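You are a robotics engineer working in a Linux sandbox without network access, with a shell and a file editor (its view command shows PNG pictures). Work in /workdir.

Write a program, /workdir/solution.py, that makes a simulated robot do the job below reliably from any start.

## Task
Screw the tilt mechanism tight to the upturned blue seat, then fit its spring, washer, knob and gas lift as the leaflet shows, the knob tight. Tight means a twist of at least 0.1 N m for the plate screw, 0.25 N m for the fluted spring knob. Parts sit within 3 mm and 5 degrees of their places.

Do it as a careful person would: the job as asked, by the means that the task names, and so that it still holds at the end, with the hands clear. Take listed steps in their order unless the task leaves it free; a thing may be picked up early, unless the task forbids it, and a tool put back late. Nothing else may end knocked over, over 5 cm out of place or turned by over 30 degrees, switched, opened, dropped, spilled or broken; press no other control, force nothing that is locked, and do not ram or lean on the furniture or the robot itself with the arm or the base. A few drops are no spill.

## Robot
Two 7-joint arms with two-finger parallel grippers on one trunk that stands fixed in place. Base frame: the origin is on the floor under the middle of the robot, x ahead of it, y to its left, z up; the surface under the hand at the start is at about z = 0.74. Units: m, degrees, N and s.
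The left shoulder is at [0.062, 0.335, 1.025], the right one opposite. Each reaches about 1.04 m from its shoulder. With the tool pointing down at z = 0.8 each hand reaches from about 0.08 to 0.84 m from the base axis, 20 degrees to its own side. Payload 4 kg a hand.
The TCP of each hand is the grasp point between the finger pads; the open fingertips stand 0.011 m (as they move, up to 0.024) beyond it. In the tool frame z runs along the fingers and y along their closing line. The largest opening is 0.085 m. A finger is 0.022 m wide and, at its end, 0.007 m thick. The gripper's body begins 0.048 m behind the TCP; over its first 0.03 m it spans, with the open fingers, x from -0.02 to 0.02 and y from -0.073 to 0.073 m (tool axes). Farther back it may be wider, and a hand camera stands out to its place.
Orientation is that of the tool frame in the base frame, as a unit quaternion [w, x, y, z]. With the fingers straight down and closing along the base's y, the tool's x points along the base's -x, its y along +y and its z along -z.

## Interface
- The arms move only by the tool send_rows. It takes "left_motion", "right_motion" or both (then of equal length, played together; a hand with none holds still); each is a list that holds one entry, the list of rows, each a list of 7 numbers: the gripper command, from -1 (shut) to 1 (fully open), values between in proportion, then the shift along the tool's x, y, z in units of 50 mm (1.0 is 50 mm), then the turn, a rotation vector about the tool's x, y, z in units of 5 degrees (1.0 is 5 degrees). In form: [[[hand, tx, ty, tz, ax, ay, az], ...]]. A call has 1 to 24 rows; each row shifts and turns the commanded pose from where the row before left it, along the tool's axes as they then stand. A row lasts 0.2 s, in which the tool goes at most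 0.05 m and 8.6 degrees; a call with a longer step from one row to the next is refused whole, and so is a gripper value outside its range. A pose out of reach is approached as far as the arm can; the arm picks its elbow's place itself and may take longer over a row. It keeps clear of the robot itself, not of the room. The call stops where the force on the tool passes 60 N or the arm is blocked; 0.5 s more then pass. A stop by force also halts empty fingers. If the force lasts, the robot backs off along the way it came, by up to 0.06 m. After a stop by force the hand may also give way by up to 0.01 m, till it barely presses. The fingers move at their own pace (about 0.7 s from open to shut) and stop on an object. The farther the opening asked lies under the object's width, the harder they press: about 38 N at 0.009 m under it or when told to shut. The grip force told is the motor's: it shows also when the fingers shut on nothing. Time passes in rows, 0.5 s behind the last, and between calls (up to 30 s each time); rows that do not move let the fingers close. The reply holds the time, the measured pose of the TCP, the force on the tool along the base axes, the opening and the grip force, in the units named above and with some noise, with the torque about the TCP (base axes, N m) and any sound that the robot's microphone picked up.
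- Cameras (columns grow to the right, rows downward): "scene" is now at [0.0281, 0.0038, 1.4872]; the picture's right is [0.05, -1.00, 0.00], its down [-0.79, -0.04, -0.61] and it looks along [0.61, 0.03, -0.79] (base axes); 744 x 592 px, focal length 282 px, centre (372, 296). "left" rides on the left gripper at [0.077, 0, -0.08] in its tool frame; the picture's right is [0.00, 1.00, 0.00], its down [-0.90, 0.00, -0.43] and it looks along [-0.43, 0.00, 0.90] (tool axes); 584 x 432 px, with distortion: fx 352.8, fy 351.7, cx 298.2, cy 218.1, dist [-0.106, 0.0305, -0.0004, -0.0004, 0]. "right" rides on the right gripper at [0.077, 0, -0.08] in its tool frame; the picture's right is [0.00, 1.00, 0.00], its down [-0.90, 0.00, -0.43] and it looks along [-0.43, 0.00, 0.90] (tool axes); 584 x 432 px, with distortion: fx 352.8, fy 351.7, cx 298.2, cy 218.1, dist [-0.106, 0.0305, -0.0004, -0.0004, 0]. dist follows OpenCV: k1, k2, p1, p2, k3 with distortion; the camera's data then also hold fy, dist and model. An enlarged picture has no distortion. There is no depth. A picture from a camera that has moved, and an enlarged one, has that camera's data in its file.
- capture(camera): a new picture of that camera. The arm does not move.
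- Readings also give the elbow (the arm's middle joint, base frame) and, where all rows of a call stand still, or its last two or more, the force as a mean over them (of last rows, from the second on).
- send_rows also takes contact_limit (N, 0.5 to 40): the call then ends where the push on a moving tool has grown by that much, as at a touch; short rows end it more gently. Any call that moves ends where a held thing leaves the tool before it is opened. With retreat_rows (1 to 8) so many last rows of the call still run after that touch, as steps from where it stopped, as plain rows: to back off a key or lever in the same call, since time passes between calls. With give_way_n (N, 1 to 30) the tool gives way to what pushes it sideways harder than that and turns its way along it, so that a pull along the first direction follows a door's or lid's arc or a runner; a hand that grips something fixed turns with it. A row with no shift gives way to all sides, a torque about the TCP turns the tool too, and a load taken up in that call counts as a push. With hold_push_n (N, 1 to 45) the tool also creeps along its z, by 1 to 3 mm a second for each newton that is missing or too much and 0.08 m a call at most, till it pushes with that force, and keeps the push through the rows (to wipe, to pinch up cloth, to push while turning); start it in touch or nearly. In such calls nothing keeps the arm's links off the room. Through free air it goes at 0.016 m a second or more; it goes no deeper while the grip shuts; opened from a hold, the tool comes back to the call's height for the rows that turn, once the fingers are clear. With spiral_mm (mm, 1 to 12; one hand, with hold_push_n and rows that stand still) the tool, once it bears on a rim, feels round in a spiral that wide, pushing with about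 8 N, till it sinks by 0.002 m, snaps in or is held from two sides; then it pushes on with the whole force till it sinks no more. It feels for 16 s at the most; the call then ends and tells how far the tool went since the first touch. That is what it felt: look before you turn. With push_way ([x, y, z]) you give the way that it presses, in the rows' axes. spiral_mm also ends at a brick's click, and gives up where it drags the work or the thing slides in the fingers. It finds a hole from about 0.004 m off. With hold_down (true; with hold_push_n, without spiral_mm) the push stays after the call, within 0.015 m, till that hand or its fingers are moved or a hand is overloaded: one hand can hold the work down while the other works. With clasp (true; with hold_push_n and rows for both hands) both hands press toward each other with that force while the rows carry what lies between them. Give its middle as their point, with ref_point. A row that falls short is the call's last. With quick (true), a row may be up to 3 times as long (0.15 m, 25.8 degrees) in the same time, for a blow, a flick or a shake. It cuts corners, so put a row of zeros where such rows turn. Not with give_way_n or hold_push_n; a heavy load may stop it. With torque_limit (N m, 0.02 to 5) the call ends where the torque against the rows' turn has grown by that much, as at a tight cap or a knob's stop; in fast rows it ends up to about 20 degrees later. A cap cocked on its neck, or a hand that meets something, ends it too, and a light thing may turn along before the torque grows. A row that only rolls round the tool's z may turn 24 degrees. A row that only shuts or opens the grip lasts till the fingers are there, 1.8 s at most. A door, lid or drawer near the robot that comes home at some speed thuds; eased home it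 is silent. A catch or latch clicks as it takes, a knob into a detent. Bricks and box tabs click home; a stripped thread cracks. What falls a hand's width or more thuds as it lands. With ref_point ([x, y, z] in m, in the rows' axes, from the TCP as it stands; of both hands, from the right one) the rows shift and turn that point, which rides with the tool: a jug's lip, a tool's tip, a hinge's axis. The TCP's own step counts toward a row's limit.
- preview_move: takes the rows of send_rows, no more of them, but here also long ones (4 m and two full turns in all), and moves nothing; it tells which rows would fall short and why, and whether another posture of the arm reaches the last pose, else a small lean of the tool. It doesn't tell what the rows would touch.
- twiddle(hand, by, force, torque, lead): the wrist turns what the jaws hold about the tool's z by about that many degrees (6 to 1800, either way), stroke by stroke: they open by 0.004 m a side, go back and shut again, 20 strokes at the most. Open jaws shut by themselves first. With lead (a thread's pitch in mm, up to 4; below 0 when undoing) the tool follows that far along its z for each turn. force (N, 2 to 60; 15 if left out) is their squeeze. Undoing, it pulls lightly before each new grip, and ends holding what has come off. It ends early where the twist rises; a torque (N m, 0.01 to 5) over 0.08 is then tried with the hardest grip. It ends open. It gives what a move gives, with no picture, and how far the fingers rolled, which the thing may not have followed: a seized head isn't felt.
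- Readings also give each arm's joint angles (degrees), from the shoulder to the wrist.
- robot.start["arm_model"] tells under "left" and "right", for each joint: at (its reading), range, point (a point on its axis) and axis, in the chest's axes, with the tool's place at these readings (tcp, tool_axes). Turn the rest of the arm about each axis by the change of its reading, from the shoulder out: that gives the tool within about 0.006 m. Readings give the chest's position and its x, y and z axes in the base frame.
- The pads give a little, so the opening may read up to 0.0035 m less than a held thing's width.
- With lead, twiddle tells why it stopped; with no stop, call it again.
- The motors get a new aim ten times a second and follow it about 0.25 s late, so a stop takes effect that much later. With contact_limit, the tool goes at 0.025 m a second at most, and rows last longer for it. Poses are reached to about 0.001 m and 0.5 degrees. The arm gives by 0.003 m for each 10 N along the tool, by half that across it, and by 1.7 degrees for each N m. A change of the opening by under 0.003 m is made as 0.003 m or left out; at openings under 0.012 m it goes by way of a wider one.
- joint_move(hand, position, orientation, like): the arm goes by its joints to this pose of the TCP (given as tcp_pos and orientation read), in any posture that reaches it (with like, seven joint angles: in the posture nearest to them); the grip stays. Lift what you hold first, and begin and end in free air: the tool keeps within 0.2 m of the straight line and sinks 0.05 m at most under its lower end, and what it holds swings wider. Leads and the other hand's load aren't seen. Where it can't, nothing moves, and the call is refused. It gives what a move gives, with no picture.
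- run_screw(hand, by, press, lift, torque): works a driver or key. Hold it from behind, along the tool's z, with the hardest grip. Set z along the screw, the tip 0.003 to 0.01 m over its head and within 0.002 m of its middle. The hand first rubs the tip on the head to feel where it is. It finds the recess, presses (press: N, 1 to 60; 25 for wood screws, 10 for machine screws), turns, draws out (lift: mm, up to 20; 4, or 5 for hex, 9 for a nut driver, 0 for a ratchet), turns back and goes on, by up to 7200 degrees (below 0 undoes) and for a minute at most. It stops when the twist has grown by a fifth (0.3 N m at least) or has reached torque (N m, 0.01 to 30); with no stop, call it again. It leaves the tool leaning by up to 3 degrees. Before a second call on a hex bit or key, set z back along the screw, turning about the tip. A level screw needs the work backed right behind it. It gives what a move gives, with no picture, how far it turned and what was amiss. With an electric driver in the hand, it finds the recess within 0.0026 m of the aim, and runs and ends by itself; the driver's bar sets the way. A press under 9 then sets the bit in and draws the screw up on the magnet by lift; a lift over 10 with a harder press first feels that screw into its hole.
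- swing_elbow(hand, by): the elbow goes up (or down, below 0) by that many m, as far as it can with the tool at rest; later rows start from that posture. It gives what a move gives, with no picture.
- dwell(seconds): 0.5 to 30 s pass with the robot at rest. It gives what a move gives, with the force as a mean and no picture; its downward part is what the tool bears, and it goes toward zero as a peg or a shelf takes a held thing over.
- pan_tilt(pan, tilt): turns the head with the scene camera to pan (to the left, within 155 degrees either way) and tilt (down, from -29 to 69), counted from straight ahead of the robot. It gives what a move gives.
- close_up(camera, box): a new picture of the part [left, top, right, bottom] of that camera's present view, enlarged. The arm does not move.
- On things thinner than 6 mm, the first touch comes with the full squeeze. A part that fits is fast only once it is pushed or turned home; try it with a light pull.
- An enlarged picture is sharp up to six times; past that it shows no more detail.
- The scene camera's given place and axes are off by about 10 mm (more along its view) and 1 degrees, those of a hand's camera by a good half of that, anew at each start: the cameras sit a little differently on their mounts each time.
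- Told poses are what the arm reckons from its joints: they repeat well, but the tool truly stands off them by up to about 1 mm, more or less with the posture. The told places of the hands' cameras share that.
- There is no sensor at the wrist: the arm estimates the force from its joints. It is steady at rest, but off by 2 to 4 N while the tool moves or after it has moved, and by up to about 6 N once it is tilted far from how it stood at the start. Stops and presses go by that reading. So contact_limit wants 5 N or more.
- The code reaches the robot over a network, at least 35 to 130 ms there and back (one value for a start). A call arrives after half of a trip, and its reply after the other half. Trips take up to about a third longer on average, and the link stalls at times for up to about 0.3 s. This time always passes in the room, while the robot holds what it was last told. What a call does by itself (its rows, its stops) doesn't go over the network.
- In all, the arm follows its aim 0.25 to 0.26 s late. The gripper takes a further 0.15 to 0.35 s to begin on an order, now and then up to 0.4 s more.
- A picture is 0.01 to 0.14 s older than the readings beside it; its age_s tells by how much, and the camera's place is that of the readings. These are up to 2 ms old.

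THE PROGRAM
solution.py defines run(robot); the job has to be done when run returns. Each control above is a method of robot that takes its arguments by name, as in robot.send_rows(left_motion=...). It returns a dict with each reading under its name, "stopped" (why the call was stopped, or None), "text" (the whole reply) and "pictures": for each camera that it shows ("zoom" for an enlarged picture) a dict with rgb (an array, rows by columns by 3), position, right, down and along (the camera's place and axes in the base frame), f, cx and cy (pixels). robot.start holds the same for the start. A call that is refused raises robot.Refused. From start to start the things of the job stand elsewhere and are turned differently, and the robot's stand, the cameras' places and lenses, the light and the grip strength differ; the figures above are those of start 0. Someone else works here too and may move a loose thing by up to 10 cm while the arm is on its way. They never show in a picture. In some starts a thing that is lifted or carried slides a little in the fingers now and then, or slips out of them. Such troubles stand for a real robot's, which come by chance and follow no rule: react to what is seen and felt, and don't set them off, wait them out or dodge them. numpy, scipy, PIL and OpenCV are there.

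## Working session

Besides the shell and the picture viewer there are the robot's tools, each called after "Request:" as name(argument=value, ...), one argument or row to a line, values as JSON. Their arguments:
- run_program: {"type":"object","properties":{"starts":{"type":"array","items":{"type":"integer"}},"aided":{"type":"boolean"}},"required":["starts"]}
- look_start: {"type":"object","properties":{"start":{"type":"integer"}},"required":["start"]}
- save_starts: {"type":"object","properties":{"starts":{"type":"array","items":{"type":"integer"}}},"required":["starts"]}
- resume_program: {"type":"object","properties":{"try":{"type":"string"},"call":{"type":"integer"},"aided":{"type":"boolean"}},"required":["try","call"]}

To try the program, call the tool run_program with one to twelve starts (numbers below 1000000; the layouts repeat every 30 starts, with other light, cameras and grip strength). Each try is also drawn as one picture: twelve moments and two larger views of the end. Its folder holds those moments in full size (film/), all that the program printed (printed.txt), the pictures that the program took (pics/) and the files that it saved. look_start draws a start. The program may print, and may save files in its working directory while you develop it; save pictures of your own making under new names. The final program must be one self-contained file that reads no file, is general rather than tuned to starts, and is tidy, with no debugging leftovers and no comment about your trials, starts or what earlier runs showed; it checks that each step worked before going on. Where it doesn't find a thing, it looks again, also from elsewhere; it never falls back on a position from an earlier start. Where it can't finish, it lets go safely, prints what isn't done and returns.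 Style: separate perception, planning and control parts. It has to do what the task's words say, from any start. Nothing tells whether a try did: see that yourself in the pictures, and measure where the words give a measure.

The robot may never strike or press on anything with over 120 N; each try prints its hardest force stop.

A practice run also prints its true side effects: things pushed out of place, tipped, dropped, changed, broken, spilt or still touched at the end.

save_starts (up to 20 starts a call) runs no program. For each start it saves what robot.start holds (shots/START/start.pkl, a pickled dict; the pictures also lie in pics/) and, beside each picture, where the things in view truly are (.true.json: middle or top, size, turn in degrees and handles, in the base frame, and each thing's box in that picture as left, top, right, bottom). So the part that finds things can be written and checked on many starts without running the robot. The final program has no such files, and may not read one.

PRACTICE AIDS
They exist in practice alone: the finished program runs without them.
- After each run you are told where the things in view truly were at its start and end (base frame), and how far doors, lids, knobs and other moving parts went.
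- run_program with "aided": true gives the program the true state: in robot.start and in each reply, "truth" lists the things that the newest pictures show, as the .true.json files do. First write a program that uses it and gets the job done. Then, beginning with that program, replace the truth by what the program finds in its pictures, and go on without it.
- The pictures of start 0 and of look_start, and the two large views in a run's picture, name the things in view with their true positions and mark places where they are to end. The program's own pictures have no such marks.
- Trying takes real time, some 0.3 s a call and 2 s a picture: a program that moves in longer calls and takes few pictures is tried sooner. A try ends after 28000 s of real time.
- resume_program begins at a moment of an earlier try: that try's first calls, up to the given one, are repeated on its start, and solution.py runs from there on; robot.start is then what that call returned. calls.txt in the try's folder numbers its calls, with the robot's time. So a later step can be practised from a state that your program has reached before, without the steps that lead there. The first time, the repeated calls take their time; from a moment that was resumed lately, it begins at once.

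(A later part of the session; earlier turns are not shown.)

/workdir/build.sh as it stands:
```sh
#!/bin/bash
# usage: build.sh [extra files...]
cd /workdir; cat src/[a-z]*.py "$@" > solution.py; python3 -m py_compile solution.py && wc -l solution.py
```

Request:
run_program(
  starts=[3,10,16,28,2,6,11,12,14,15,18,21],
  aided=true,
)

```text
start 3: the program ran to its end; ended at 1643 s after 1176 calls; force stops 0; side effects: none; picture: runs/039_start3/film.png
truly, at the start (base frame, m): blue task seat middle [0.648, 0.034, 0.767], turned -90.0 degrees; small tilt mechanism middle [0.608, 0.367, 0.798], turned -90.0 degrees; tilt spring middle [0.568, -0.231, 0.77], turned -90.0 degrees; spring washer middle [0.568, -0.351, 0.762], turned -90.0 degrees; short gas lift middle [0.753, 0.314, 0.871], turned -90.0 degrees; plate screw middle [0.466, -0.234, 0.744], turned -51.0 degrees; plate screw middle [0.543, -0.304, 0.753], turned -165.0 degrees; plate screw middle [0.503, -0.313, 0.761], turned -90.0 degrees; plate screw middle [0.473, -0.367, 0.749], turned -119.0 degrees; fluted spring knob middle [0.651, -0.446, 0.766], turned 3.0 degrees; electric cross screwdriver middle [0.756, -0.248, 0.899], turned -90.0 degrees; knob board middle [0.578, -0.291, 0.753], turned -90.0 degrees
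truly, at the end (base frame, m): blue task seat middle [0.648, 0.033, 0.767], turned -90.0 degrees; small tilt mechanism middle [0.688, 0.033, 0.844], turned -90.0 degrees; tilt spring middle [0.648, -0.02, 0.844], turned -91.0 degrees; spring washer middle [0.647, -0.02, 0.868], turned -84.0 degrees; short gas lift middle [0.648, 0.065, 0.945], turned -135.0 degrees; plate screw middle [0.72, -0.055, 0.79], turned 105.0 degrees; plate screw middle [0.698, 0.12, 0.79], turned 55.0 degrees; plate screw middle [0.576, -0.055, 0.79], turned -172.0 degrees; plate screw middle [0.598, 0.12, 0.79], turned -155.0 degrees; fluted spring knob middle [0.648, -0.02, 0.894], turned 59.0 degrees
truly, parts that move: way bar (green end pushed in: it drives in; red: o slides from -5 (shut) to 5 (open) mm: 5 at the start, 5 to 5 on the way, 5 at the end; electric cross screwdriver shaft turns from 0 (shut) to 360 (open) degrees: -0.1 at the start, -7631.9 to -0.1 on the way, -7631.9 at the end

start 10: the program ran to its end; ended at 1360 s after 1090 calls; force stops 0; side effects: none; picture: runs/039_start10/film.png
truly, at the start (base frame, m): blue task seat middle [0.648, 0.105, 0.767], turned -90.0 degrees; small tilt mechanism middle [0.608, 0.442, 0.798], turned -91.0 degrees; tilt spring middle [0.568, -0.16, 0.77], turned -90.0 degrees; spring washer middle [0.568, -0.28, 0.762], turned -90.0 degrees; short gas lift middle [0.752, 0.385, 0.871], turned -91.0 degrees; plate screw middle [0.473, -0.157, 0.749], turned 155.0 degrees; plate screw middle [0.524, -0.251, 0.753], turned 169.0 degrees; plate screw middle [0.671, -0.308, 0.753], turned -24.0 degrees; plate screw middle [0.617, -0.325, 0.749], turned -86.0 degrees; fluted spring knob middle [0.633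, -0.22, 0.771], turned -90.0 degrees; knob board middle [0.578, -0.22, 0.753], turned -90.0 degrees; electric cross screwdriver middle [0.759, -0.18, 0.899], turned -89.0 degrees; way bar (green end pushed in: it drives in; red: o middle [0.754, -0.18, 0.848], slid to 0.005 (shut -0.005, open 0.005); cross screwdriver middle [0.761, -0.266, 0.841], turned -89.0 degrees; electric cross screwdriver shaft middle [0.759, -0.18, 0.795], turned to -0.1 degrees (shut 0.0, open 360.0); tool block middle [0.76, -0.222, 0.775], turned -89.0 degrees
truly, at the end (base frame, m): blue task seat middle [0.648, 0.104, 0.767], turned -90.0 degrees; small tilt mechanism middle [0.688, 0.102, 0.844], turned -90.0 degrees; tilt spring middle [0.648, 0.049, 0.844], turned -90.0 degrees; spring washer middle [0.648, 0.05, 0.868], turned -91.0 degrees; short gas lift middle [0.648, 0.134, 0.945], turned -47.0 degrees; plate screw middle [0.576, 0.016, 0.79], turned 63.0 degrees; plate screw middle [0.598, 0.191, 0.79], turned 160.0 degrees; plate screw middle [0.72, 0.016, 0.79], turned 175.0 degrees; plate screw middle [0.698, 0.191, 0.79], turned -138.0 degrees; fluted spring knob middle [0.648, 0.049, 0.894], turned -102.0 degrees
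truly, parts that move: way bar (green end pushed in: it drives in; red: o slides from -5 (shut) to 5 (open) mm: 5 at the start, 5 to 5 on the way, 5 at the end; electric cross screwdriver shaft turns from 0 (shut) to 360 (open) degrees: -0.1 at the start, -7719 to -0.1 on the way, -7719 at the end
Mishap: the right arm finds no way.

start 16: the program ran to its end; ended at 2734 s after 2515 calls; force stops 1, the hardest at 60 N; side effects: seat screw2 is still touched; picture: runs/039_start16/film.png
truly, at the start (base frame, m): blue task seat middle [0.648, 0.105, 0.767], turned -90.0 degrees; small tilt mechanism middle [0.608, 0.438, 0.798], turned -90.0 degrees; tilt spring middle [0.568, -0.16, 0.77], turned -90.0 degrees; spring washer middle [0.568, -0.28, 0.762], turned -90.0 degrees; short gas lift middle [0.753, 0.385, 0.871], turned -90.0 degrees; plate screw middle [0.467, -0.191, 0.744], turned 155.0 degrees; plate screw middle [0.549, -0.215, 0.753], turned 138.0 degrees; plate screw middle [0.462, -0.233, 0.744], turned -67.0 degrees; plate screw middle [0.631, -0.334, 0.744], turned 30.0 degrees; fluted spring knob middle [0.633, -0.22, 0.771], turned -90.0 degrees; electric cross screwdriver middle [0.756, -0.178, 0.899], turned -90.0 degrees; knob board middle [0.578, -0.22, 0.753], turned -90.0 degrees; way bar (green end pushed in: it drives in; red: o middle [0.752, -0.178, 0.848], slid to 0.005 (shut -0.005, open 0.005); cross screwdriver middle [0.757, -0.264, 0.841], turned -90.0 degrees
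truly, at the end (base frame, m): blue task seat middle [0.653, 0.075, 0.767], turned -94.0 degrees; small tilt mechanism middle [0.692, 0.07, 0.844], turned -94.0 degrees; tilt spring middle [0.568, -0.16, 0.77], turned -90.0 degrees; spring washer middle [0.568, -0.281, 0.762], turned -85.0 degrees; short gas lift middle [0.753, 0.385, 0.871], turned -90.0 degrees; plate screw middle [0.598, 0.171, 0.8], turned 84.0 degrees; plate screw middle [0.574, -0.008, 0.795], turned 176.0 degrees; plate screw middle [0.579, -0.002, 0.823], turned 7.0 degrees; plate screw middle [0.71, 0.157, 0.79], turned -28.0 degrees; fluted spring knob middle [0.618, -0.187, 0.771], turned -89.0 degrees; knob board middle [0.578, -0.22, 0.753], turned -90.0 degrees; way bar (green end pushed in: it drives in; red: o middle [0.754, -0.18, 0.849], slid to 0.005 (shut -0.005, open 0.005); electric cross screwdriver shaft middle [0.758, -0.181, 0.795], turned to -2002.4 degrees (shut 0.0, open 360.0); electric cross screwdriver middle [0.76, -0.18, 0.899], turned -91.0 degrees; tool block middle [0.758, -0.224, 0.775], turned -90.0 degrees; cross screwdriver middle [0.757, -0.265, 0.841], turned -90.0 degrees
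truly, parts that move: way bar (green end pushed in: it drives in; red: o slides from -5 (shut) to 5 (open) mm: 5 at the start, 5 to 5 on the way, 5 at the end; electric cross screwdriver shaft turns from 0 (shut) to 360 (open) degrees: -0.1 at the start, -2002.4 to -0.1 on the way, -2002.4 at the end
Mishap: the right arm finds no way.
Mishap: the right arm finds no way.
Mishap: the right arm fell short by 4 mm.
Mishap: the left arm was stopped: stopped in row 3 (left hand): the held thing left the tool; the commanded pose is now the measured one.
Mishap: the right arm was stopped: stopped in row 2 (right hand): the held thing left the tool; the commanded pose is now the measured one.
Mishap: the left arm fell short by 11 mm.
While drawing back: the left arm fell short by 4 mm.
Mishap: the screw is not where it was.
Mishap: the screw does not go in.

start 28: the program ran to its end; ended at 1290 s after 1009 calls; force stops 0; side effects: none; picture: runs/039_start28/film.png
truly, at the start (base frame, m): blue task seat middle [0.648, 0.105, 0.767], turned -90.0 degrees; small tilt mechanism middle [0.608, 0.438, 0.798], turned -90.0 degrees; tilt spring middle [0.596, -0.367, 0.757], turned -175.0 degrees; spring washer middle [0.568, -0.28, 0.762], turned -90.0 degrees; short gas lift middle [0.753, 0.385, 0.871], turned -90.0 degrees; plate screw middle [0.481, -0.125, 0.752], turned -179.0 degrees; plate screw middle [0.521, -0.332, 0.752], turned -117.0 degrees; plate screw middle [0.529, -0.172, 0.753], turned -95.0 degrees; plate screw middle [0.55, -0.192, 0.753], turned -175.0 degrees; fluted spring knob middle [0.633, -0.22, 0.771], turned -90.0 degrees; knob board middle [0.578, -0.22, 0.753], turned -90.0 degrees; electric cross screwdriver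 middle [0.767, -0.164, 0.899], turned -98.0 degrees; cross screwdriver middle [0.756, -0.249, 0.841], turned -98.0 degrees; way bar (green end pushed in: it drives in; red: o middle [0.763, -0.163, 0.848], slid to 0.005 (shut -0.005, open 0.005)
truly, at the end (base frame, m): blue task seat middle [0.695, 0.098, 0.767], turned -76.0 degrees; small tilt mechanism middle [0.778, 0.057, 0.844], turned -103.0 degrees; tilt spring middle [0.596, -0.367, 0.757], turned -175.0 degrees; spring washer middle [0.568, -0.28, 0.762], turned -90.0 degrees; short gas lift middle [0.753, 0.385, 0.871], turned -90.0 degrees; plate screw middle [0.56, -0.146, 0.753], turned 140.0 degrees; plate screw middle [0.517, -0.411, 0.744], turned 85.0 degrees; plate screw middle [0.723, 0.193, 0.795], turned -98.0 degrees; plate screw middle [0.647, -0.004, 0.799], turned -120.0 degrees; fluted spring knob middle [0.633, -0.22, 0.771], turned -90.0 degrees; knob board middle [0.578, -0.22, 0.753], turned -90.0 degrees; cross screwdriver middle [0.756, -0.249, 0.841], turned -98.0 degrees; tool block middle [0.762, -0.206, 0.775], turned -98.0 degrees; electric cross screwdriver middle [0.767, -0.164, 0.899], turned -98.0 degrees
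truly, parts that move: way bar (green end pushed in: it drives in; red: o slides from -5 (shut) to 5 (open) mm: 5 at the start, 5 to 5 on the way, 5 at the end; electric cross screwdriver shaft turns from 0 (shut) to 360 (open) degrees: -0.1 at the start, -0.1 to -0.1 on the way, -0.1 at the end
Mishap: the screw was missed.
Mishap: the right arm fell short by 4 mm.
Mishap: the right arm fell short by 3 mm.
Mishap: the right arm was stopped: stopped in row 5 (right hand): the arm was blocked (hand on something outside); the commanded pose is now the measured one.
Mishap: the right arm fell short by 10 mm.
Mishap: the right arm fell short by 10 mm.
Mishap: the right arm fell short by 10 mm.
Mishap: the right arm fell short by 10 mm.
Gave up: the right arm fell short by 10 mm. Not done: screwing the mechanism tight; fitting the spring; fitting the washer; fitting the knob; tightening the knob; fitting the gas lift.

start 2: the program ran to its end; ended at 1508 s after 1192 calls; force stops 0; side effects: none; picture: runs/039_start2/film.png
truly, at the start (base frame, m): blue task seat middle [0.648, 0.034, 0.767], turned -90.0 degrees; small tilt mechanism middle [0.612, 0.37, 0.798], turned -84.0 degrees; tilt spring middle [0.568, -0.231, 0.77], turned -90.0 degrees; spring washer middle [0.568, -0.351, 0.762], turned -90.0 degrees; short gas lift middle [0.761, 0.332, 0.871], turned -84.0 degrees; plate screw middle [0.615, -0.407, 0.744], turned 74.0 degrees; plate screw middle [0.462, -0.212, 0.744], turned 44.0 degrees; plate screw middle [0.503, -0.356, 0.761], turned 75.0 degrees; plate screw middle [0.661, -0.399, 0.744], turned 112.0 degrees; fluted spring knob middle [0.633, -0.291, 0.771], turned -90.0 degrees; electric cross screwdriver middle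 [0.756, -0.248, 0.899], turned -90.0 degrees; knob board middle [0.578, -0.291, 0.753], turned -90.0 degrees; way bar (green end pushed in: it drives in; red: o middle [0.752, -0.248, 0.848], slid to 0.005 (shut -0.005, open 0.005); cross screwdriver middle [0.757, -0.334, 0.841], turned -90.0 degrees
truly, at the end (base frame, m): blue task seat middle [0.648, 0.033, 0.767], turned -90.0 degrees; small tilt mechanism middle [0.687, 0.032, 0.844], turned -90.0 degrees; tilt spring middle [0.647, -0.021, 0.844], turned -89.0 degrees; spring washer middle [0.648, -0.021, 0.868], turned -44.0 degrees; short gas lift middle [0.705, 0.178, 0.822], turned 172.0 degrees; plate screw middle [0.698, 0.12, 0.79], turned -79.0 degrees; plate screw middle [0.575, -0.055, 0.79], turned -5.0 degrees; plate screw middle [0.598, 0.12, 0.79], turned -40.0 degrees; fluted spring knob middle [0.647, -0.021, 0.894], turned -118.0 degrees
truly, parts that move: way bar (green end pushed in: it drives in; red: o slides from -5 (shut) to 5 (open) mm: 5 at the start, 5 to 5 on the way, 5 at the end; electric cross screwdriver shaft turns from 0 (shut) to 360 (open) degrees: -0.1 at the start, -7659.2 to -0.1 on the way, -7659.2 at the end
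Mishap: the gas lift has not gone home.
Mishap: the gas lift was not found.
Mishap: the gas lift was not found.
Mishap: the gas lift was not found.
Mishap: the gas lift was not found.
Gave up: the gas lift was not found. Not done: fitting the gas lift.

start 6: the program ran to its end; ended at 1836 s after 1588 calls; force stops 0; side effects: none; picture: runs/039_start6/film.png
truly, at the start (base frame, m): blue task seat middle [0.648, 0.105, 0.767], turned -90.0 degrees; small tilt mechanism middle [0.608, 0.438, 0.798], turned -90.0 degrees; tilt spring middle [0.568, -0.16, 0.77], turned -90.0 degrees; spring washer middle [0.568, -0.28, 0.762], turned -90.0 degrees; short gas lift middle [0.753, 0.385, 0.871], turned -90.0 degrees; plate screw middle [0.467, -0.151, 0.744], turned 45.0 degrees; plate screw middle [0.467, -0.216, 0.748], turned 144.0 degrees; plate screw middle [0.69, -0.307, 0.744], turned 7.0 degrees; plate screw middle [0.652, -0.288, 0.753], turned 18.0 degrees; fluted spring knob middle [0.633, -0.22, 0.771], turned -90.0 degrees; electric cross screwdriver middle [0.756, -0.178, 0.899], turned -90.0 degrees; knob board middle [0.578, -0.22, 0.753], turned -90.0 degrees; way bar (green end pushed in: it drives in; red: o middle [0.752, -0.178, 0.848], slid to 0.005 (shut -0.005, open 0.005); cross screwdriver middle [0.757, -0.264, 0.841], turned -90.0 degrees
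truly, at the end (base frame, m): blue task seat middle [0.648, 0.105, 0.767], turned -90.0 degrees; small tilt mechanism middle [0.688, 0.103, 0.844], turned -90.0 degrees; tilt spring middle [0.568, -0.16, 0.77], turned -90.0 degrees; spring washer middle [0.568, -0.28, 0.762], turned -90.0 degrees; short gas lift middle [0.753, 0.385, 0.871], turned -90.0 degrees; plate screw middle [0.72, 0.016, 0.795], turned 58.0 degrees; fluted spring knob middle [0.633, -0.22, 0.771], turned -90.0 degrees
truly, parts that move: way bar (green end pushed in: it drives in; red: o slides from -5 (shut) to 5 (open) mm: 5 at the start, 5 to 5 on the way, 5 at the end; electric cross screwdriver shaft turns from 0 (shut) to 360 (open) degrees: -0.1 at the start, -158084 to -0.1 on the way, -158084 at the end
Mishap: the driver does not tighten the screw.
Mishap: the driver does not tighten the screw.
Mishap: the driver does not tighten the screw.
Gave up: the driver does not tighten the screw. Not done: screwing the mechanism tight; fitting the spring; fitting the washer; fitting the knob; tightening the knob; fitting the gas lift.

start 11: the program ran to its end; ended at 884 s after 802 calls; force stops 0; side effects: none; picture: runs/039_start11/film.png
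truly, at the start (base frame, m): blue task seat middle [0.683, 0.14, 0.767], turned -90.0 degrees; small tilt mechanism middle [0.64, 0.477, 0.798], turned -88.0 degrees; tilt spring middle [0.599, -0.125, 0.77], turned -86.0 degrees; spring washer middle [0.607, -0.244, 0.762], turned -86.0 degrees; short gas lift middle [0.786, 0.43, 0.871], turned -88.0 degrees; plate screw middle [0.534, -0.123, 0.761], turned -86.0 degrees; plate screw middle [0.555, -0.304, 0.744], turned 43.0 degrees; plate screw middle [0.506, -0.285, 0.744], turned -141.0 degrees; plate screw middle [0.512, -0.237, 0.749], turned -131.0 degrees; fluted spring knob middle [0.668, -0.18, 0.771], turned -86.0 degrees; knob board middle [0.613, -0.184, 0.753], turned -86.0 degrees; electric cross screwdriver middle [0.79, -0.154, 0.899], turned -91.0 degrees
truly, at the end (base frame, m): blue task seat middle [0.687, 0.141, 0.767], turned -90.0 degrees; small tilt mechanism middle [0.727, 0.14, 0.844], turned -91.0 degrees; tilt spring middle [0.599, -0.125, 0.77], turned -86.0 degrees; spring washer middle [0.607, -0.244, 0.762], turned -86.0 degrees; short gas lift middle [0.786, 0.43, 0.871], turned -88.0 degrees; plate screw middle [0.614, 0.053, 0.795], turned -85.0 degrees; plate screw middle [0.758, 0.052, 0.795], turned 119.0 degrees; plate screw middle [0.737, 0.228, 0.795], turned -151.0 degrees; plate screw middle [0.513, -0.237, 0.749], turned -131.0 degrees; fluted spring knob middle [0.668, -0.18, 0.771], turned -86.0 degrees; electric cross screwdriver middle [0.79, -0.154, 0.899], turned -91.0 degrees; seat leaflet middle [0.988, 0.141, 0.873], turned -90.0 degrees; tool block middle [0.791, -0.196, 0.775], turned -91.0 degrees; knob board middle [0.613, -0.184, 0.753], turned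 -86.0 degrees; cross screwdriver middle [0.79, -0.24, 0.841], turned -91.0 degrees; mechanism board middle [0.669, 0.48, 0.764], turned -88.0 degrees
truly, parts that move: way bar (green end pushed in: it drives in; red: o slides from -5 (shut) to 5 (open) mm: 5 at the start, 5 to 5 on the way, 5 at the end; electric cross screwdriver shaft turns from 0 (shut) to 360 (open) degrees: -0.1 at the start, -0.1 to -0.1 on the way, -0.1 at the end
Mishap: no way was found to take the screw.
Mishap: no way was found to take the screw.
Mishap: no way was found to take the screw.
Mishap: no way was found to take the screw.
Mishap: no way was found to take the screw.
Mishap: no way was found to take the screw.
Mishap: no way was found to take the screw.
Mishap: no way was found to take the screw.
Gave up: no way was found to take the screw. Not done: screwing the mechanism tight; fitting the spring; fitting the washer; fitting the knob; tightening the knob; fitting the gas lift.

start 12: the program ran to its end; ended at 1416 s after 1033 calls; force stops 0; side effects: none; picture: runs/039_start12/film.png
truly, at the start (base frame, m): blue task seat middle [0.648, 0.105, 0.767], turned -90.0 degrees; small tilt mechanism middle [0.605, 0.447, 0.798], turned -93.0 degrees; tilt spring middle [0.568, -0.16, 0.77], turned -90.0 degrees; spring washer middle [0.568, -0.28, 0.762], turned -90.0 degrees; short gas lift middle [0.747, 0.386, 0.871], turned -93.0 degrees; plate screw middle [0.503, -0.154, 0.761], turned -90.0 degrees; plate screw middle [0.472, -0.261, 0.749], turned -135.0 degrees; plate screw middle [0.494, -0.338, 0.744], turned 130.0 degrees; plate screw middle [0.472, -0.134, 0.749], turned 137.0 degrees; fluted spring knob middle [0.633, -0.22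, 0.771], turned -90.0 degrees; knob board middle [0.578, -0.22, 0.753], turned -90.0 degrees; electric cross screwdriver middle [0.757, -0.183, 0.899], turned -92.0 degrees; cross screwdriver middle [0.755, -0.269, 0.841], turned -92.0 degrees; way bar (green end pushed in: it drives in; red: o middle [0.753, -0.182, 0.848], slid to 0.005 (shut -0.005, open 0.005)
truly, at the end (base frame, m): blue task seat middle [0.648, 0.105, 0.767], turned -90.0 degrees; small tilt mechanism middle [0.688, 0.104, 0.844], turned -90.0 degrees; tilt spring middle [0.648, 0.05, 0.844], turned -90.0 degrees; spring washer middle [0.648, 0.05, 0.868], turned -75.0 degrees; short gas lift middle [0.647, 0.136, 0.945], turned -47.0 degrees; plate screw middle [0.575, 0.016, 0.79], turned -167.0 degrees; plate screw middle [0.598, 0.191, 0.79], turned 140.0 degrees; plate screw middle [0.719, 0.016, 0.79], turned -53.0 degrees; plate screw middle [0.698, 0.191, 0.79], turned 103.0 degrees; fluted spring knob middle [0.648, 0.051, 0.894], turned -42.0 degrees
truly, parts that move: way bar (green end pushed in: it drives in; red: o slides from -5 (shut) to 5 (open) mm: 5 at the start, 5 to 5 on the way, 5 at the end; electric cross screwdriver shaft turns from 0 (shut) to 360 (open) degrees: -0.1 at the start, -7735.6 to -0.1 on the way, -7735.6 at the end

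start 14: the program ran to its end; ended at 1674 s after 1291 calls; force stops 0; side effects: none; picture: runs/039_start14/film.png
truly, at the start (base frame, m): blue task seat middle [0.683, 0.069, 0.767], turned -90.0 degrees; small tilt mechanism middle [0.643, 0.402, 0.798], turned -90.0 degrees; tilt spring middle [0.603, -0.195, 0.77], turned -90.0 degrees; spring washer middle [0.603, -0.315, 0.762], turned -90.0 degrees; short gas lift middle [0.788, 0.349, 0.871], turned -90.0 degrees; plate screw middle [0.58, -0.248, 0.753], turned -25.0 degrees; plate screw middle [0.5, -0.234, 0.744], turned 162.0 degrees; plate screw middle [0.699, -0.369, 0.744], turned -92.0 degrees; plate screw middle [0.559, -0.369, 0.744], turned -31.0 degrees; fluted spring knob middle [0.668, -0.255, 0.771], turned -90.0 degrees
truly, at the end (base frame, m): blue task seat middle [0.683, 0.069, 0.767], turned -90.0 degrees; small tilt mechanism middle [0.723, 0.069, 0.844], turned -90.0 degrees; tilt spring middle [0.684, 0.017, 0.844], turned -135.0 degrees; spring washer middle [0.683, 0.016, 0.868], turned -180.0 degrees; short gas lift middle [0.683, 0.101, 0.945], turned -120.0 degrees; plate screw middle [0.611, -0.019, 0.79], turned 147.0 degrees; plate screw middle [0.755, -0.019, 0.79], turned -118.0 degrees; plate screw middle [0.633, 0.156, 0.79], turned 25.0 degrees; plate screw middle [0.733, 0.156, 0.79], turned -160.0 degrees; fluted spring knob middle [0.683, 0.016, 0.894], turned -119.0 degrees
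truly, parts that move: way bar (green end pushed in: it drives in; red: o slides from -5 (shut) to 5 (open) mm: 5 at the start, 5 to 5 on the way, 5 at the end; electric cross screwdriver shaft turns from 0 (shut) to 360 (open) degrees: -0.1 at the start, -17837.1 to -0.1 on the way, -17837.1 at the end
Mishap: the right arm finds no way.
Mishap: the right arm finds no way.

start 15: the program ran to its end; ended at 1980 s after 1450 calls; force stops 0; side effects: none; picture: runs/039_start15/film.png
truly, at the start (base frame, m): blue task seat middle [0.648, 0.175, 0.767], turned -90.0 degrees; small tilt mechanism middle [0.614, 0.514, 0.798], turned -89.0 degrees; tilt spring middle [0.568, -0.089, 0.77], turned -90.0 degrees; spring washer middle [0.568, -0.209, 0.762], turned -90.0 degrees; short gas lift middle [0.759, 0.462, 0.871], turned -89.0 degrees; plate screw middle [0.641, -0.223, 0.753], turned 176.0 degrees; plate screw middle [0.469, -0.228, 0.744], turned 156.0 degrees; plate screw middle [0.503, -0.171, 0.761], turned -90.0 degrees; plate screw middle [0.474, -0.191, 0.749], turned -118.0 degrees; fluted spring knob middle [0.633, -0.149, 0.771], turned -90.0 degrees; electric cross screwdriver middle [0.756, -0.107, 0.899], turned -90.0 degrees; knob board middle [0.578, -0.149, 0.753], turned -90.0 degrees; cross screwdriver middle [0.757, -0.193, 0.841], turned -90.0 degrees; way bar (green end pushed in: it drives in; red: o middle [0.752, -0.107, 0.848], slid to 0.005 (shut -0.005, open 0.005)
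truly, at the end (base frame, m): blue task seat middle [0.649, 0.174, 0.767], turned -90.0 degrees; small tilt mechanism middle [0.69, 0.172, 0.844], turned -90.0 degrees; tilt spring middle [0.65, 0.119, 0.844], turned -89.0 degrees; spring washer middle [0.65, 0.119, 0.868], turned -90.0 degrees; short gas lift middle [0.649, 0.204, 0.945], turned -44.0 degrees; plate screw middle [0.598, 0.261, 0.79], turned 175.0 degrees; plate screw middle [0.721, 0.086, 0.79], turned -102.0 degrees; plate screw middle [0.577, 0.085, 0.79], turned -169.0 degrees; plate screw middle [0.698, 0.261, 0.79], turned 43.0 degrees; fluted spring knob middle [0.65, 0.119, 0.894], turned -101.0 degrees
truly, parts that move: way bar (green end pushed in: it drives in; red: o slides from -5 (shut) to 5 (open) mm: 5 at the start, 5 to 5 on the way, 5 at the end; electric cross screwdriver shaft turns from 0 (shut) to 360 (open) degrees: -0.1 at the start, -15252.2 to -0.1 on the way, -15252.2 at the end

start 18: the program ran to its end; ended at 1667 s after 1202 calls; force stops 0; side effects: none; picture: runs/039_start18/film.png
truly, at the start (base frame, m): blue task seat middle [0.648, 0.034, 0.767], turned -90.0 degrees; small tilt mechanism middle [0.608, 0.367, 0.798], turned -90.0 degrees; tilt spring middle [0.568, -0.231, 0.77], turned -90.0 degrees; spring washer middle [0.568, -0.351, 0.762], turned -90.0 degrees; short gas lift middle [0.753, 0.314, 0.871], turned -90.0 degrees; plate screw middle [0.457, -0.317, 0.744], turned -104.0 degrees; plate screw middle [0.526, -0.322, 0.753], turned -168.0 degrees; plate screw middle [0.617, -0.371, 0.753], turned -102.0 degrees; plate screw middle [0.547, -0.301, 0.753], turned -118.0 degrees; fluted spring knob middle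 [0.633, -0.291, 0.771], turned -90.0 degrees; knob board middle [0.578, -0.291, 0.753], turned -90.0 degrees; electric cross screwdriver middle [0.764, -0.241, 0.899], turned -95.0 degrees
truly, at the end (base frame, m): blue task seat middle [0.648, 0.034, 0.767], turned -90.0 degrees; small tilt mechanism middle [0.689, 0.033, 0.844], turned -90.0 degrees; tilt spring middle [0.649, -0.02, 0.844], turned -165.0 degrees; spring washer middle [0.65, -0.02, 0.868], turned -97.0 degrees; short gas lift middle [0.649, 0.065, 0.945], turned -135.0 degrees; plate screw middle [0.575, -0.054, 0.79], turned 6.0 degrees; plate screw middle [0.598, 0.121, 0.79], turned 144.0 degrees; plate screw middle [0.698, 0.121, 0.79], turned 63.0 degrees; fluted spring knob middle [0.649, -0.02, 0.894], turned -118.0 degrees
truly, parts that move: way bar (green end pushed in: it drives in; red: o slides from -5 (shut) to 5 (open) mm: 5 at the start, 5 to 5 on the way, 5 at the end; electric cross screwdriver shaft turns from 0 (shut) to 360 (open) degrees: -0.1 at the start, -7744.7 to -0.1 on the way, -7744.7 at the end

start 21: the program ran to its end; ended at 1753 s after 1389 calls; force stops 0; side effects: none; picture: runs/039_start21/film.png
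truly, at the start (base frame, m): blue task seat middle [0.648, 0.105, 0.767], turned -90.0 degrees; small tilt mechanism middle [0.608, 0.438, 0.798], turned -90.0 degrees; tilt spring middle [0.568, -0.16, 0.77], turned -90.0 degrees; spring washer middle [0.568, -0.28, 0.762], turned -90.0 degrees; short gas lift middle [0.753, 0.385, 0.871], turned -90.0 degrees; plate screw middle [0.503, -0.154, 0.761], turned -90.0 degrees; plate screw middle [0.641, -0.341, 0.744], turned -29.0 degrees; plate screw middle [0.535, -0.21, 0.753], turned -177.0 degrees; plate screw middle [0.497, -0.329, 0.744], turned -130.0 degrees; fluted spring knob middle [0.633, -0.22, 0.771], turned -90.0 degrees; knob board middle [0.578, -0.22, 0.753], turned -90.0 degrees; electric cross screwdriver middle [0.756, -0.178, 0.899], turned -90.0 degrees; cross screwdriver middle [0.757, -0.264, 0.841], turned -90.0 degrees; way bar (green end pushed in: it drives in; red: o middle [0.752, -0.178, 0.848], slid to 0.005 (shut -0.005, open 0.005)
truly, at the end (base frame, m): blue task seat middle [0.647, 0.106, 0.767], turned -90.0 degrees; small tilt mechanism middle [0.687, 0.104, 0.844], turned -90.0 degrees; tilt spring middle [0.646, 0.051, 0.844], turned -90.0 degrees; spring washer middle [0.646, 0.051, 0.868], turned -31.0 degrees; short gas lift middle [0.647, 0.136, 0.945], turned -45.0 degrees; plate screw middle [0.575, 0.018, 0.79], turned -155.0 degrees; plate screw middle [0.698, 0.192, 0.79], turned 75.0 degrees; plate screw middle [0.719, 0.017, 0.79], turned -170.0 degrees; plate screw middle [0.598, 0.193, 0.79], turned 168.0 degrees; fluted spring knob middle [0.647, 0.051, 0.894], turned -103.0 degrees
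truly, parts that move: way bar (green end pushed in: it drives in; red: o slides from -5 (shut) to 5 (open) mm: 5 at the start, 5 to 5 on the way, 5 at the end; electric cross screwdriver shaft turns from 0 (shut) to 360 (open) degrees: -0.1 at the start, -7888.3 to -0.1 on the way, -7888.3 at the end
Mishap: the right arm finds no way.
Mishap: the right arm finds no way.
```

```bash
cd /workdir && ./build.sh && for s in 10 14 21 16; do echo "== $s"; grep -B9 "finds no way" runs/039_start$s/out.txt | cut -c1-210 | head -22; done
```

```text
2570 solution.py
== 10
531   refused joint_move was refused: it found no way there; nothing moved (array([  -9,   17,   -5,   92,  139,  -40, -118]), array([  25,   17,  -29,   87, -139,  -60,  -66]))
532   refused joint_move was refused: it found no way there; nothing moved (array([  -9,   17,   -5,   92,  139,  -40, -118]), array([-15,  17, -32,  77,   9,  88,  17]))
533   refused joint_move was refused: it found no way there; nothing moved (array([  -9,   17,   -5,   92,  139,  -40, -118]), array([142, -23, 115,  80,  20,  90,  97]))
534   refused joint_move was refused: it found no way there; nothing moved (array([  -9,   17,   -5,   92,  139,  -40, -118]), array([-20,  18, -40,  77,  12,  89, -76]))
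535   refused joint_move was refused: it found no way there; nothing moved (array([  -9,   17,   -5,   92,  139,  -40, -118]), array([  24,   14,   23,   79,   -6,   88, -149]))
536   refused joint_move was refused: it found no way there; nothing moved (array([  -9,   17,   -5,   92,  139,  -40, -118]), array([-39,  45, -89,  91,  63,  46, -26]))
537   refused joint_move was refused: it found no way there; nothing moved (array([  -9,   17,   -5,   92,  139,  -40, -118]), array([138, -32, 105,  94, -15,  79,  95]))
538   refused joint_move was refused: it found no way there; nothing moved (array([  -9,   17,   -5,   92,  139,  -40, -118]), array([ 11,  17,   4,  92,  48,  58, -86]))
539   refused joint_move was refused: it found no way there; nothing moved (array([  -9,   17,   -5,   92,  139,  -40, -118]), array([  52,   26,   67,   94,   11,  106, -129]))
539 ## Mishap: the right arm finds no way. t=508
== 14
438   refused joint_move was refused: it found no way there; nothing moved (array([   7,   17,   -4,   93, -136,  -38,  118]), array([  65,   19,   50,   89,  -48,   65, -108]))
439   refused joint_move was refused: it found no way there; nothing moved (array([   7,   17,   -4,   93, -136,  -38,  118]), array([ 19,  15,  30,  79,  -7,  88, -15]))
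440   refused joint_move was refused: it found no way there; nothing moved (array([   7,   17,   -4,   93, -136,  -38,  118]), array([21, 15, 32, 79, -8, 88, 76]))
441   refused joint_move was refused: it found no way there; nothing moved (array([   7,   17,   -4,   93, -136,  -38,  118]), array([  28,   16,   42,   79,  -11,   89, -101]))
442   refused joint_move was refused: it found no way there; nothing moved (array([   7,   17,   -4,   93, -136,  -38,  118]), array([-39,  23, -58,  76,  19,  91, 140]))
443   refused joint_move was refused: it found no way there; nothing moved (array([   7,   17,   -4,   93, -136,  -38,  118]), array([ 28,  19,  41,  93,   0,  27, -18]))
444   refused joint_move was refused: it found no way there; nothing moved (array([   7,   17,   -4,   93, -136,  -38,  118]), array([-14,  18, -16,  92, -44,  58,  86]))
445   refused joint_move was refused: it found no way there; nothing moved (array([   7,   17,   -4,   93, -136,  -38,  118]), array([  28,   19,   41,   93,   33,   84, -108]))
446   refused joint_move was refused: it found no way there; nothing moved (array([   7,   17,   -4,   93, -136,  -38,  118]), array([127, -37,  98,  94,  -2, 107, 119]))
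446 ## Mishap: the right arm finds no way. t=443
--
579   refused joint_move was refused: it found no way there; nothing moved (array([  6,  19,  -4,  96, 119, -51, -85]), array([  13,   18,  -35,   83, -160,  -57,  -22]))
580   refused joint_move was refused: it found no way there; nothing moved (array([  6,  19,  -4,  96, 119, -51, -85]), array([ 24,  15, -10,  78,   3,  88,  36]))
581   refused joint_move was refused: it found no way there; nothing moved (array([  6,  19,  -4,  96, 119, -51, -85]), array([ -9,  25, -63,  77,  22,  91, 108]))
582   refused joint_move was refused: it found no way there; nothing moved (array([  6,  19,  -4,  96, 119, -51, -85]), array([ 30,  14,  -1,  78,   0,  88, -51]))
583   refused joint_move was refused: it found no way there; nothing moved (array([  6,  19,  -4,  96, 119, -51, -85]), array([  27,   14,   -6,   78,    2,   88, -143]))
584   refused joint_move was refused: it found no way there; nothing moved (array([  6,  19,  -4,  96, 119, -51, -85]), array([ -8,  30, -60,  95,  -3,  20,  36]))
585   refused joint_move was refused: it found no way there; nothing moved (array([  6,  19,  -4,  96, 119, -51, -85]), array([ -7,  29, -58,  95, -26,  89, 114]))
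586   refused joint_move was refused: it found no way there; nothing moved (array([  6,  19,  -4,  96, 119, -51, -85]), array([ 21,  19, -14,  96,  68,  49, -93]))
587   refused joint_move was refused: it found no way there; nothing moved (array([  6,  19,  -4,  96, 119, -51, -85]), array([  49,   19,   24,   97,   30,  105, -136]))
587 ## Mishap: the right arm finds no way. t=552
== 21
358   refused joint_move was refused: it found no way there; nothing moved (array([  0,  18,   5,  96, 116, -55, -83]), array([  19,   17,  -31,   83, -160,  -57,  -24]))
359   refused joint_move was refused: it found no way there; nothing moved (array([  0,  18,   5,  96, 116, -55, -83]), array([ 10,  15, -12,  78,   3,  88,  37]))
360   refused joint_move was refused: it found no way there; nothing moved (array([  0,  18,   5,  96, 116, -55, -83]), array([-22,  25, -65,  77,  23,  92, 108]))
361   refused joint_move was refused: it found no way there; nothing moved (array([  0,  18,   5,  96, 116, -55, -83]), array([ 16,  14,  -3,  78,   1,  88, -51]))
362   refused joint_move was refused: it found no way there; nothing moved (array([  0,  18,   5,  96, 116, -55, -83]), array([  17,   14,   -1,   78,    0,   88, -141]))
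363   refused joint_move was refused: it found no way there; nothing moved (array([  0,  18,   5,  96, 116, -55, -83]), array([-24,  33, -67,  95,  11,  20,  25]))
364   refused joint_move was refused: it found no way there; nothing moved (array([  0,  18,   5,  96, 116, -55, -83]), array([-22,  30, -61,  95, -24,  89, 112]))
365   refused joint_move was refused: it found no way there; nothing moved (array([  0,  18,   5,  96, 116, -55, -83]), array([ 15,  18,  -4,  97,  65,  45, -91]))
366   refused joint_move was refused: it found no way there; nothing moved (array([  0,  18,   5,  96, 116, -55, -83]), array([  43,   20,   33,   98,   29,  103, -133]))
366 ## Mishap: the right arm finds no way. t=336
--
485   refused joint_move was refused: it found no way there; nothing moved (array([ 32,  24,  53,  98, 100, -51, -91]), array([  12,   19,  -41,   83, -164,  -56,   -9]))
486   refused joint_move was refused: it found no way there; nothing moved (array([ 32,  24,  53,  98, 100, -51, -91]), array([ 7, 14,  0, 78,  0, 88, 22]))
487   refused joint_move was refused: it found no way there; nothing moved (array([ 32,  24,  53,  98, 100, -51, -91]), array([142, -23, 115,  80,  21,  90,  95]))
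488   refused joint_move was refused: it found no way there; nothing moved (array([ 32,  24,  53,  98, 100, -51, -91]), array([  2,  15,  -7,  78,   2,  88, -69]))
489   refused joint_move was refused: it found no way there; nothing moved (array([ 32,  24,  53,  98, 100, -51, -91]), array([  24,   14,   23,   79,   -6,   88, -152]))
490   refused joint_move was refused: it found no way there; nothing moved (array([ 32,  24,  53,  98, 100, -51, -91]), array([-28,  27, -52,  95,  19,  15,   4]))
491   refused joint_move was refused: it found no way there; nothing moved (array([ 32,  24,  53,  98, 100, -51, -91]), array([138, -37, 102,  98, -19,  71,  94]))
492   refused joint_move was refused: it found no way there; nothing moved (array([ 32,  24,  53,  98, 100, -51, -91]), array([ 20,  18,  17,  97,  56,  53, -96]))
493   refused joint_move was refused: it found no way there; nothing moved (array([ 32,  24,  53,  98, 100, -51, -91]), array([ 55,  61, 110,  98,  -2, 104, -84]))
493 ## Mishap: the right arm finds no way. t=424
== 16
442   refused joint_move was refused: it found no way there; nothing moved (array([ -16,   20,  -14,   96,  124,  -29, -102]), array([  12,   19,  -41,   83, -164,  -56,   -9]))
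443   refused joint_move was refused: it found no way there; nothing moved (array([ -16,   20,  -14,   96,  124,  -29, -102]), array([-16,  17, -33,  77,   9,  88,  15]))
444   refused joint_move was refused: it found no way there; nothing moved (array([ -16,   20,  -14,   96,  124,  -29, -102]), array([143, -23, 115,  80,  21,  90,  95]))
445   refused joint_move was refused: it found no way there; nothing moved (array([ -16,   20,  -14,   96,  124,  -29, -102]), array([ -8,  16, -22,  77,   6,  88, -72]))
446   refused joint_move was refused: it found no way there; nothing moved (array([ -16,   20,  -14,   96,  124,  -29, -102]), array([  25,   15,   23,   79,   -6,   88, -151]))
447   refused joint_move was refused: it found no way there; nothing moved (array([ -16,   20,  -14,   96,  124,  -29, -102]), array([-36,  38, -74,  95,  63,  25, -31]))
448   refused joint_move was refused: it found no way there; nothing moved (array([ -16,   20,  -14,   96,  124,  -29, -102]), array([139, -37, 104,  98, -20,  72,  96]))
449   refused joint_move was refused: it found no way there; nothing moved (array([ -16,   20,  -14,   96,  124,  -29, -102]), array([ 23,  19,  20,  97,  56,  51, -95]))
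450   refused joint_move was refused: it found no way there; nothing moved (array([ -16,   20,  -14,   96,  124,  -29, -102]), array([ 56,  61, 110,  98,  -1, 103, -83]))
450 ## Mishap: the right arm finds no way. t=428
--
534   refused joint_move was refused: it found no way there; nothing moved (array([ -16,   20,  -14,   96,  124,  -30, -102]), array([  12,   19,  -41,   83, -164,  -56,   -9]))
535   refused joint_move was refused: it found no way there; nothing moved (array([ -16,   20,  -14,   96,  124,  -30, -102]), array([-15,  17, -33,  77,   9,  88,  16]))
536   refused joint_move was refused: it found no way there; nothing moved (array([ -16,   20,  -14,   96,  124,  -30, -102]), array([143, -23, 114,  80,  21,  91,  96]))
537   refused joint_move was refused: it found no way there; nothing moved (array([ -16,   20,  -14,   96,  124,  -30, -102]), array([ -8,  16, -22,  77,   6,  88, -71]))
538   refused joint_move was refused: it found no way there; nothing moved (array([ -16,   20,  -14,   96,  124,  -30, -102]), array([  25,   15,   22,   79,   -6,   88, -150]))
539   refused joint_move was refused: it found no way there; nothing moved (array([ -16,   20,  -14,   96,  124,  -30, -102]), array([-31,  30, -60,  95,  33,  17,  -7]))
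540   refused joint_move was refused: it found no way there; nothing moved (array([ -16,   20,  -14,   96,  124,  -30, -102]), array([139, -36, 105,  98, -21,  74,  97]))
541   refused joint_move was refused: it found no way there; nothing moved (array([ -16,   20,  -14,   96,  124,  -30, -102]), array([ 23,  19,  20,  97,  56,  51, -94]))
542   refused joint_move was refused: it found no way there; nothing moved (array([ -16,   20,  -14,   96,  124,  -30, -102]), array([ 56,  61, 110,  98,  -2, 103, -83]))
542 ## Mishap: the right arm finds no way. t=478
```

```bash
cd /workdir; ls; wc -l src/*; cat dev/sum.sh; ls runs | tail -20
```

```text
__pycache__
build.sh
dev
old
pics
runs
shots
solution.py
src
start0
tab.py
   222 src/a1_geometry.py
    31 src/a2_shapes.py
   255 src/b1_view.py
    44 src/b2_calibrate.py
   203 src/b3_models.py
   303 src/b4_find.py
    93 src/c1_kin.py
   221 src/c2_world.py
   181 src/c3_grips.py
   179 src/d_control.py
   321 src/e_worker.py
   517 src/f_job.py
  2570 total
#!/bin/bash
# usage: sum.sh RUN
cd /workdir; for d in $(ls -d runs/$1_start* | sort -t t -k3 -n); do echo "== $d: $(grep -c refused $d/out.txt) refused, $(grep -c '  joint_move' $d/out.txt) swings, $(grep -c 'took tilt' $d/out.txt) carries, $(grep -c 'round.* q 0.[01]' $d/out.txt) false looks, drives $(grep '  drive' $d/out.txt | awk '{printf substr($3,1,1)}'), taps $(grep '  insert' $d/out.txt | awk '{printf "%s%s ",substr($3,1,1),$5}')"; grep "## [MGW]\|Traceback\|upright\|thud\|left the" $d/out.txt | cut -c1-130 | head -${2:-9}; tail -1 $d/out.txt | cut -c1-100; done
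034_start3
034_start5
034_start9
035_start0
035_start3
036_start1
037_start20
038_start20
039_start10
039_start11
039_start12
039_start14
039_start15
039_start16
039_start18
039_start2
039_start21
039_start28
039_start3
039_start6
```

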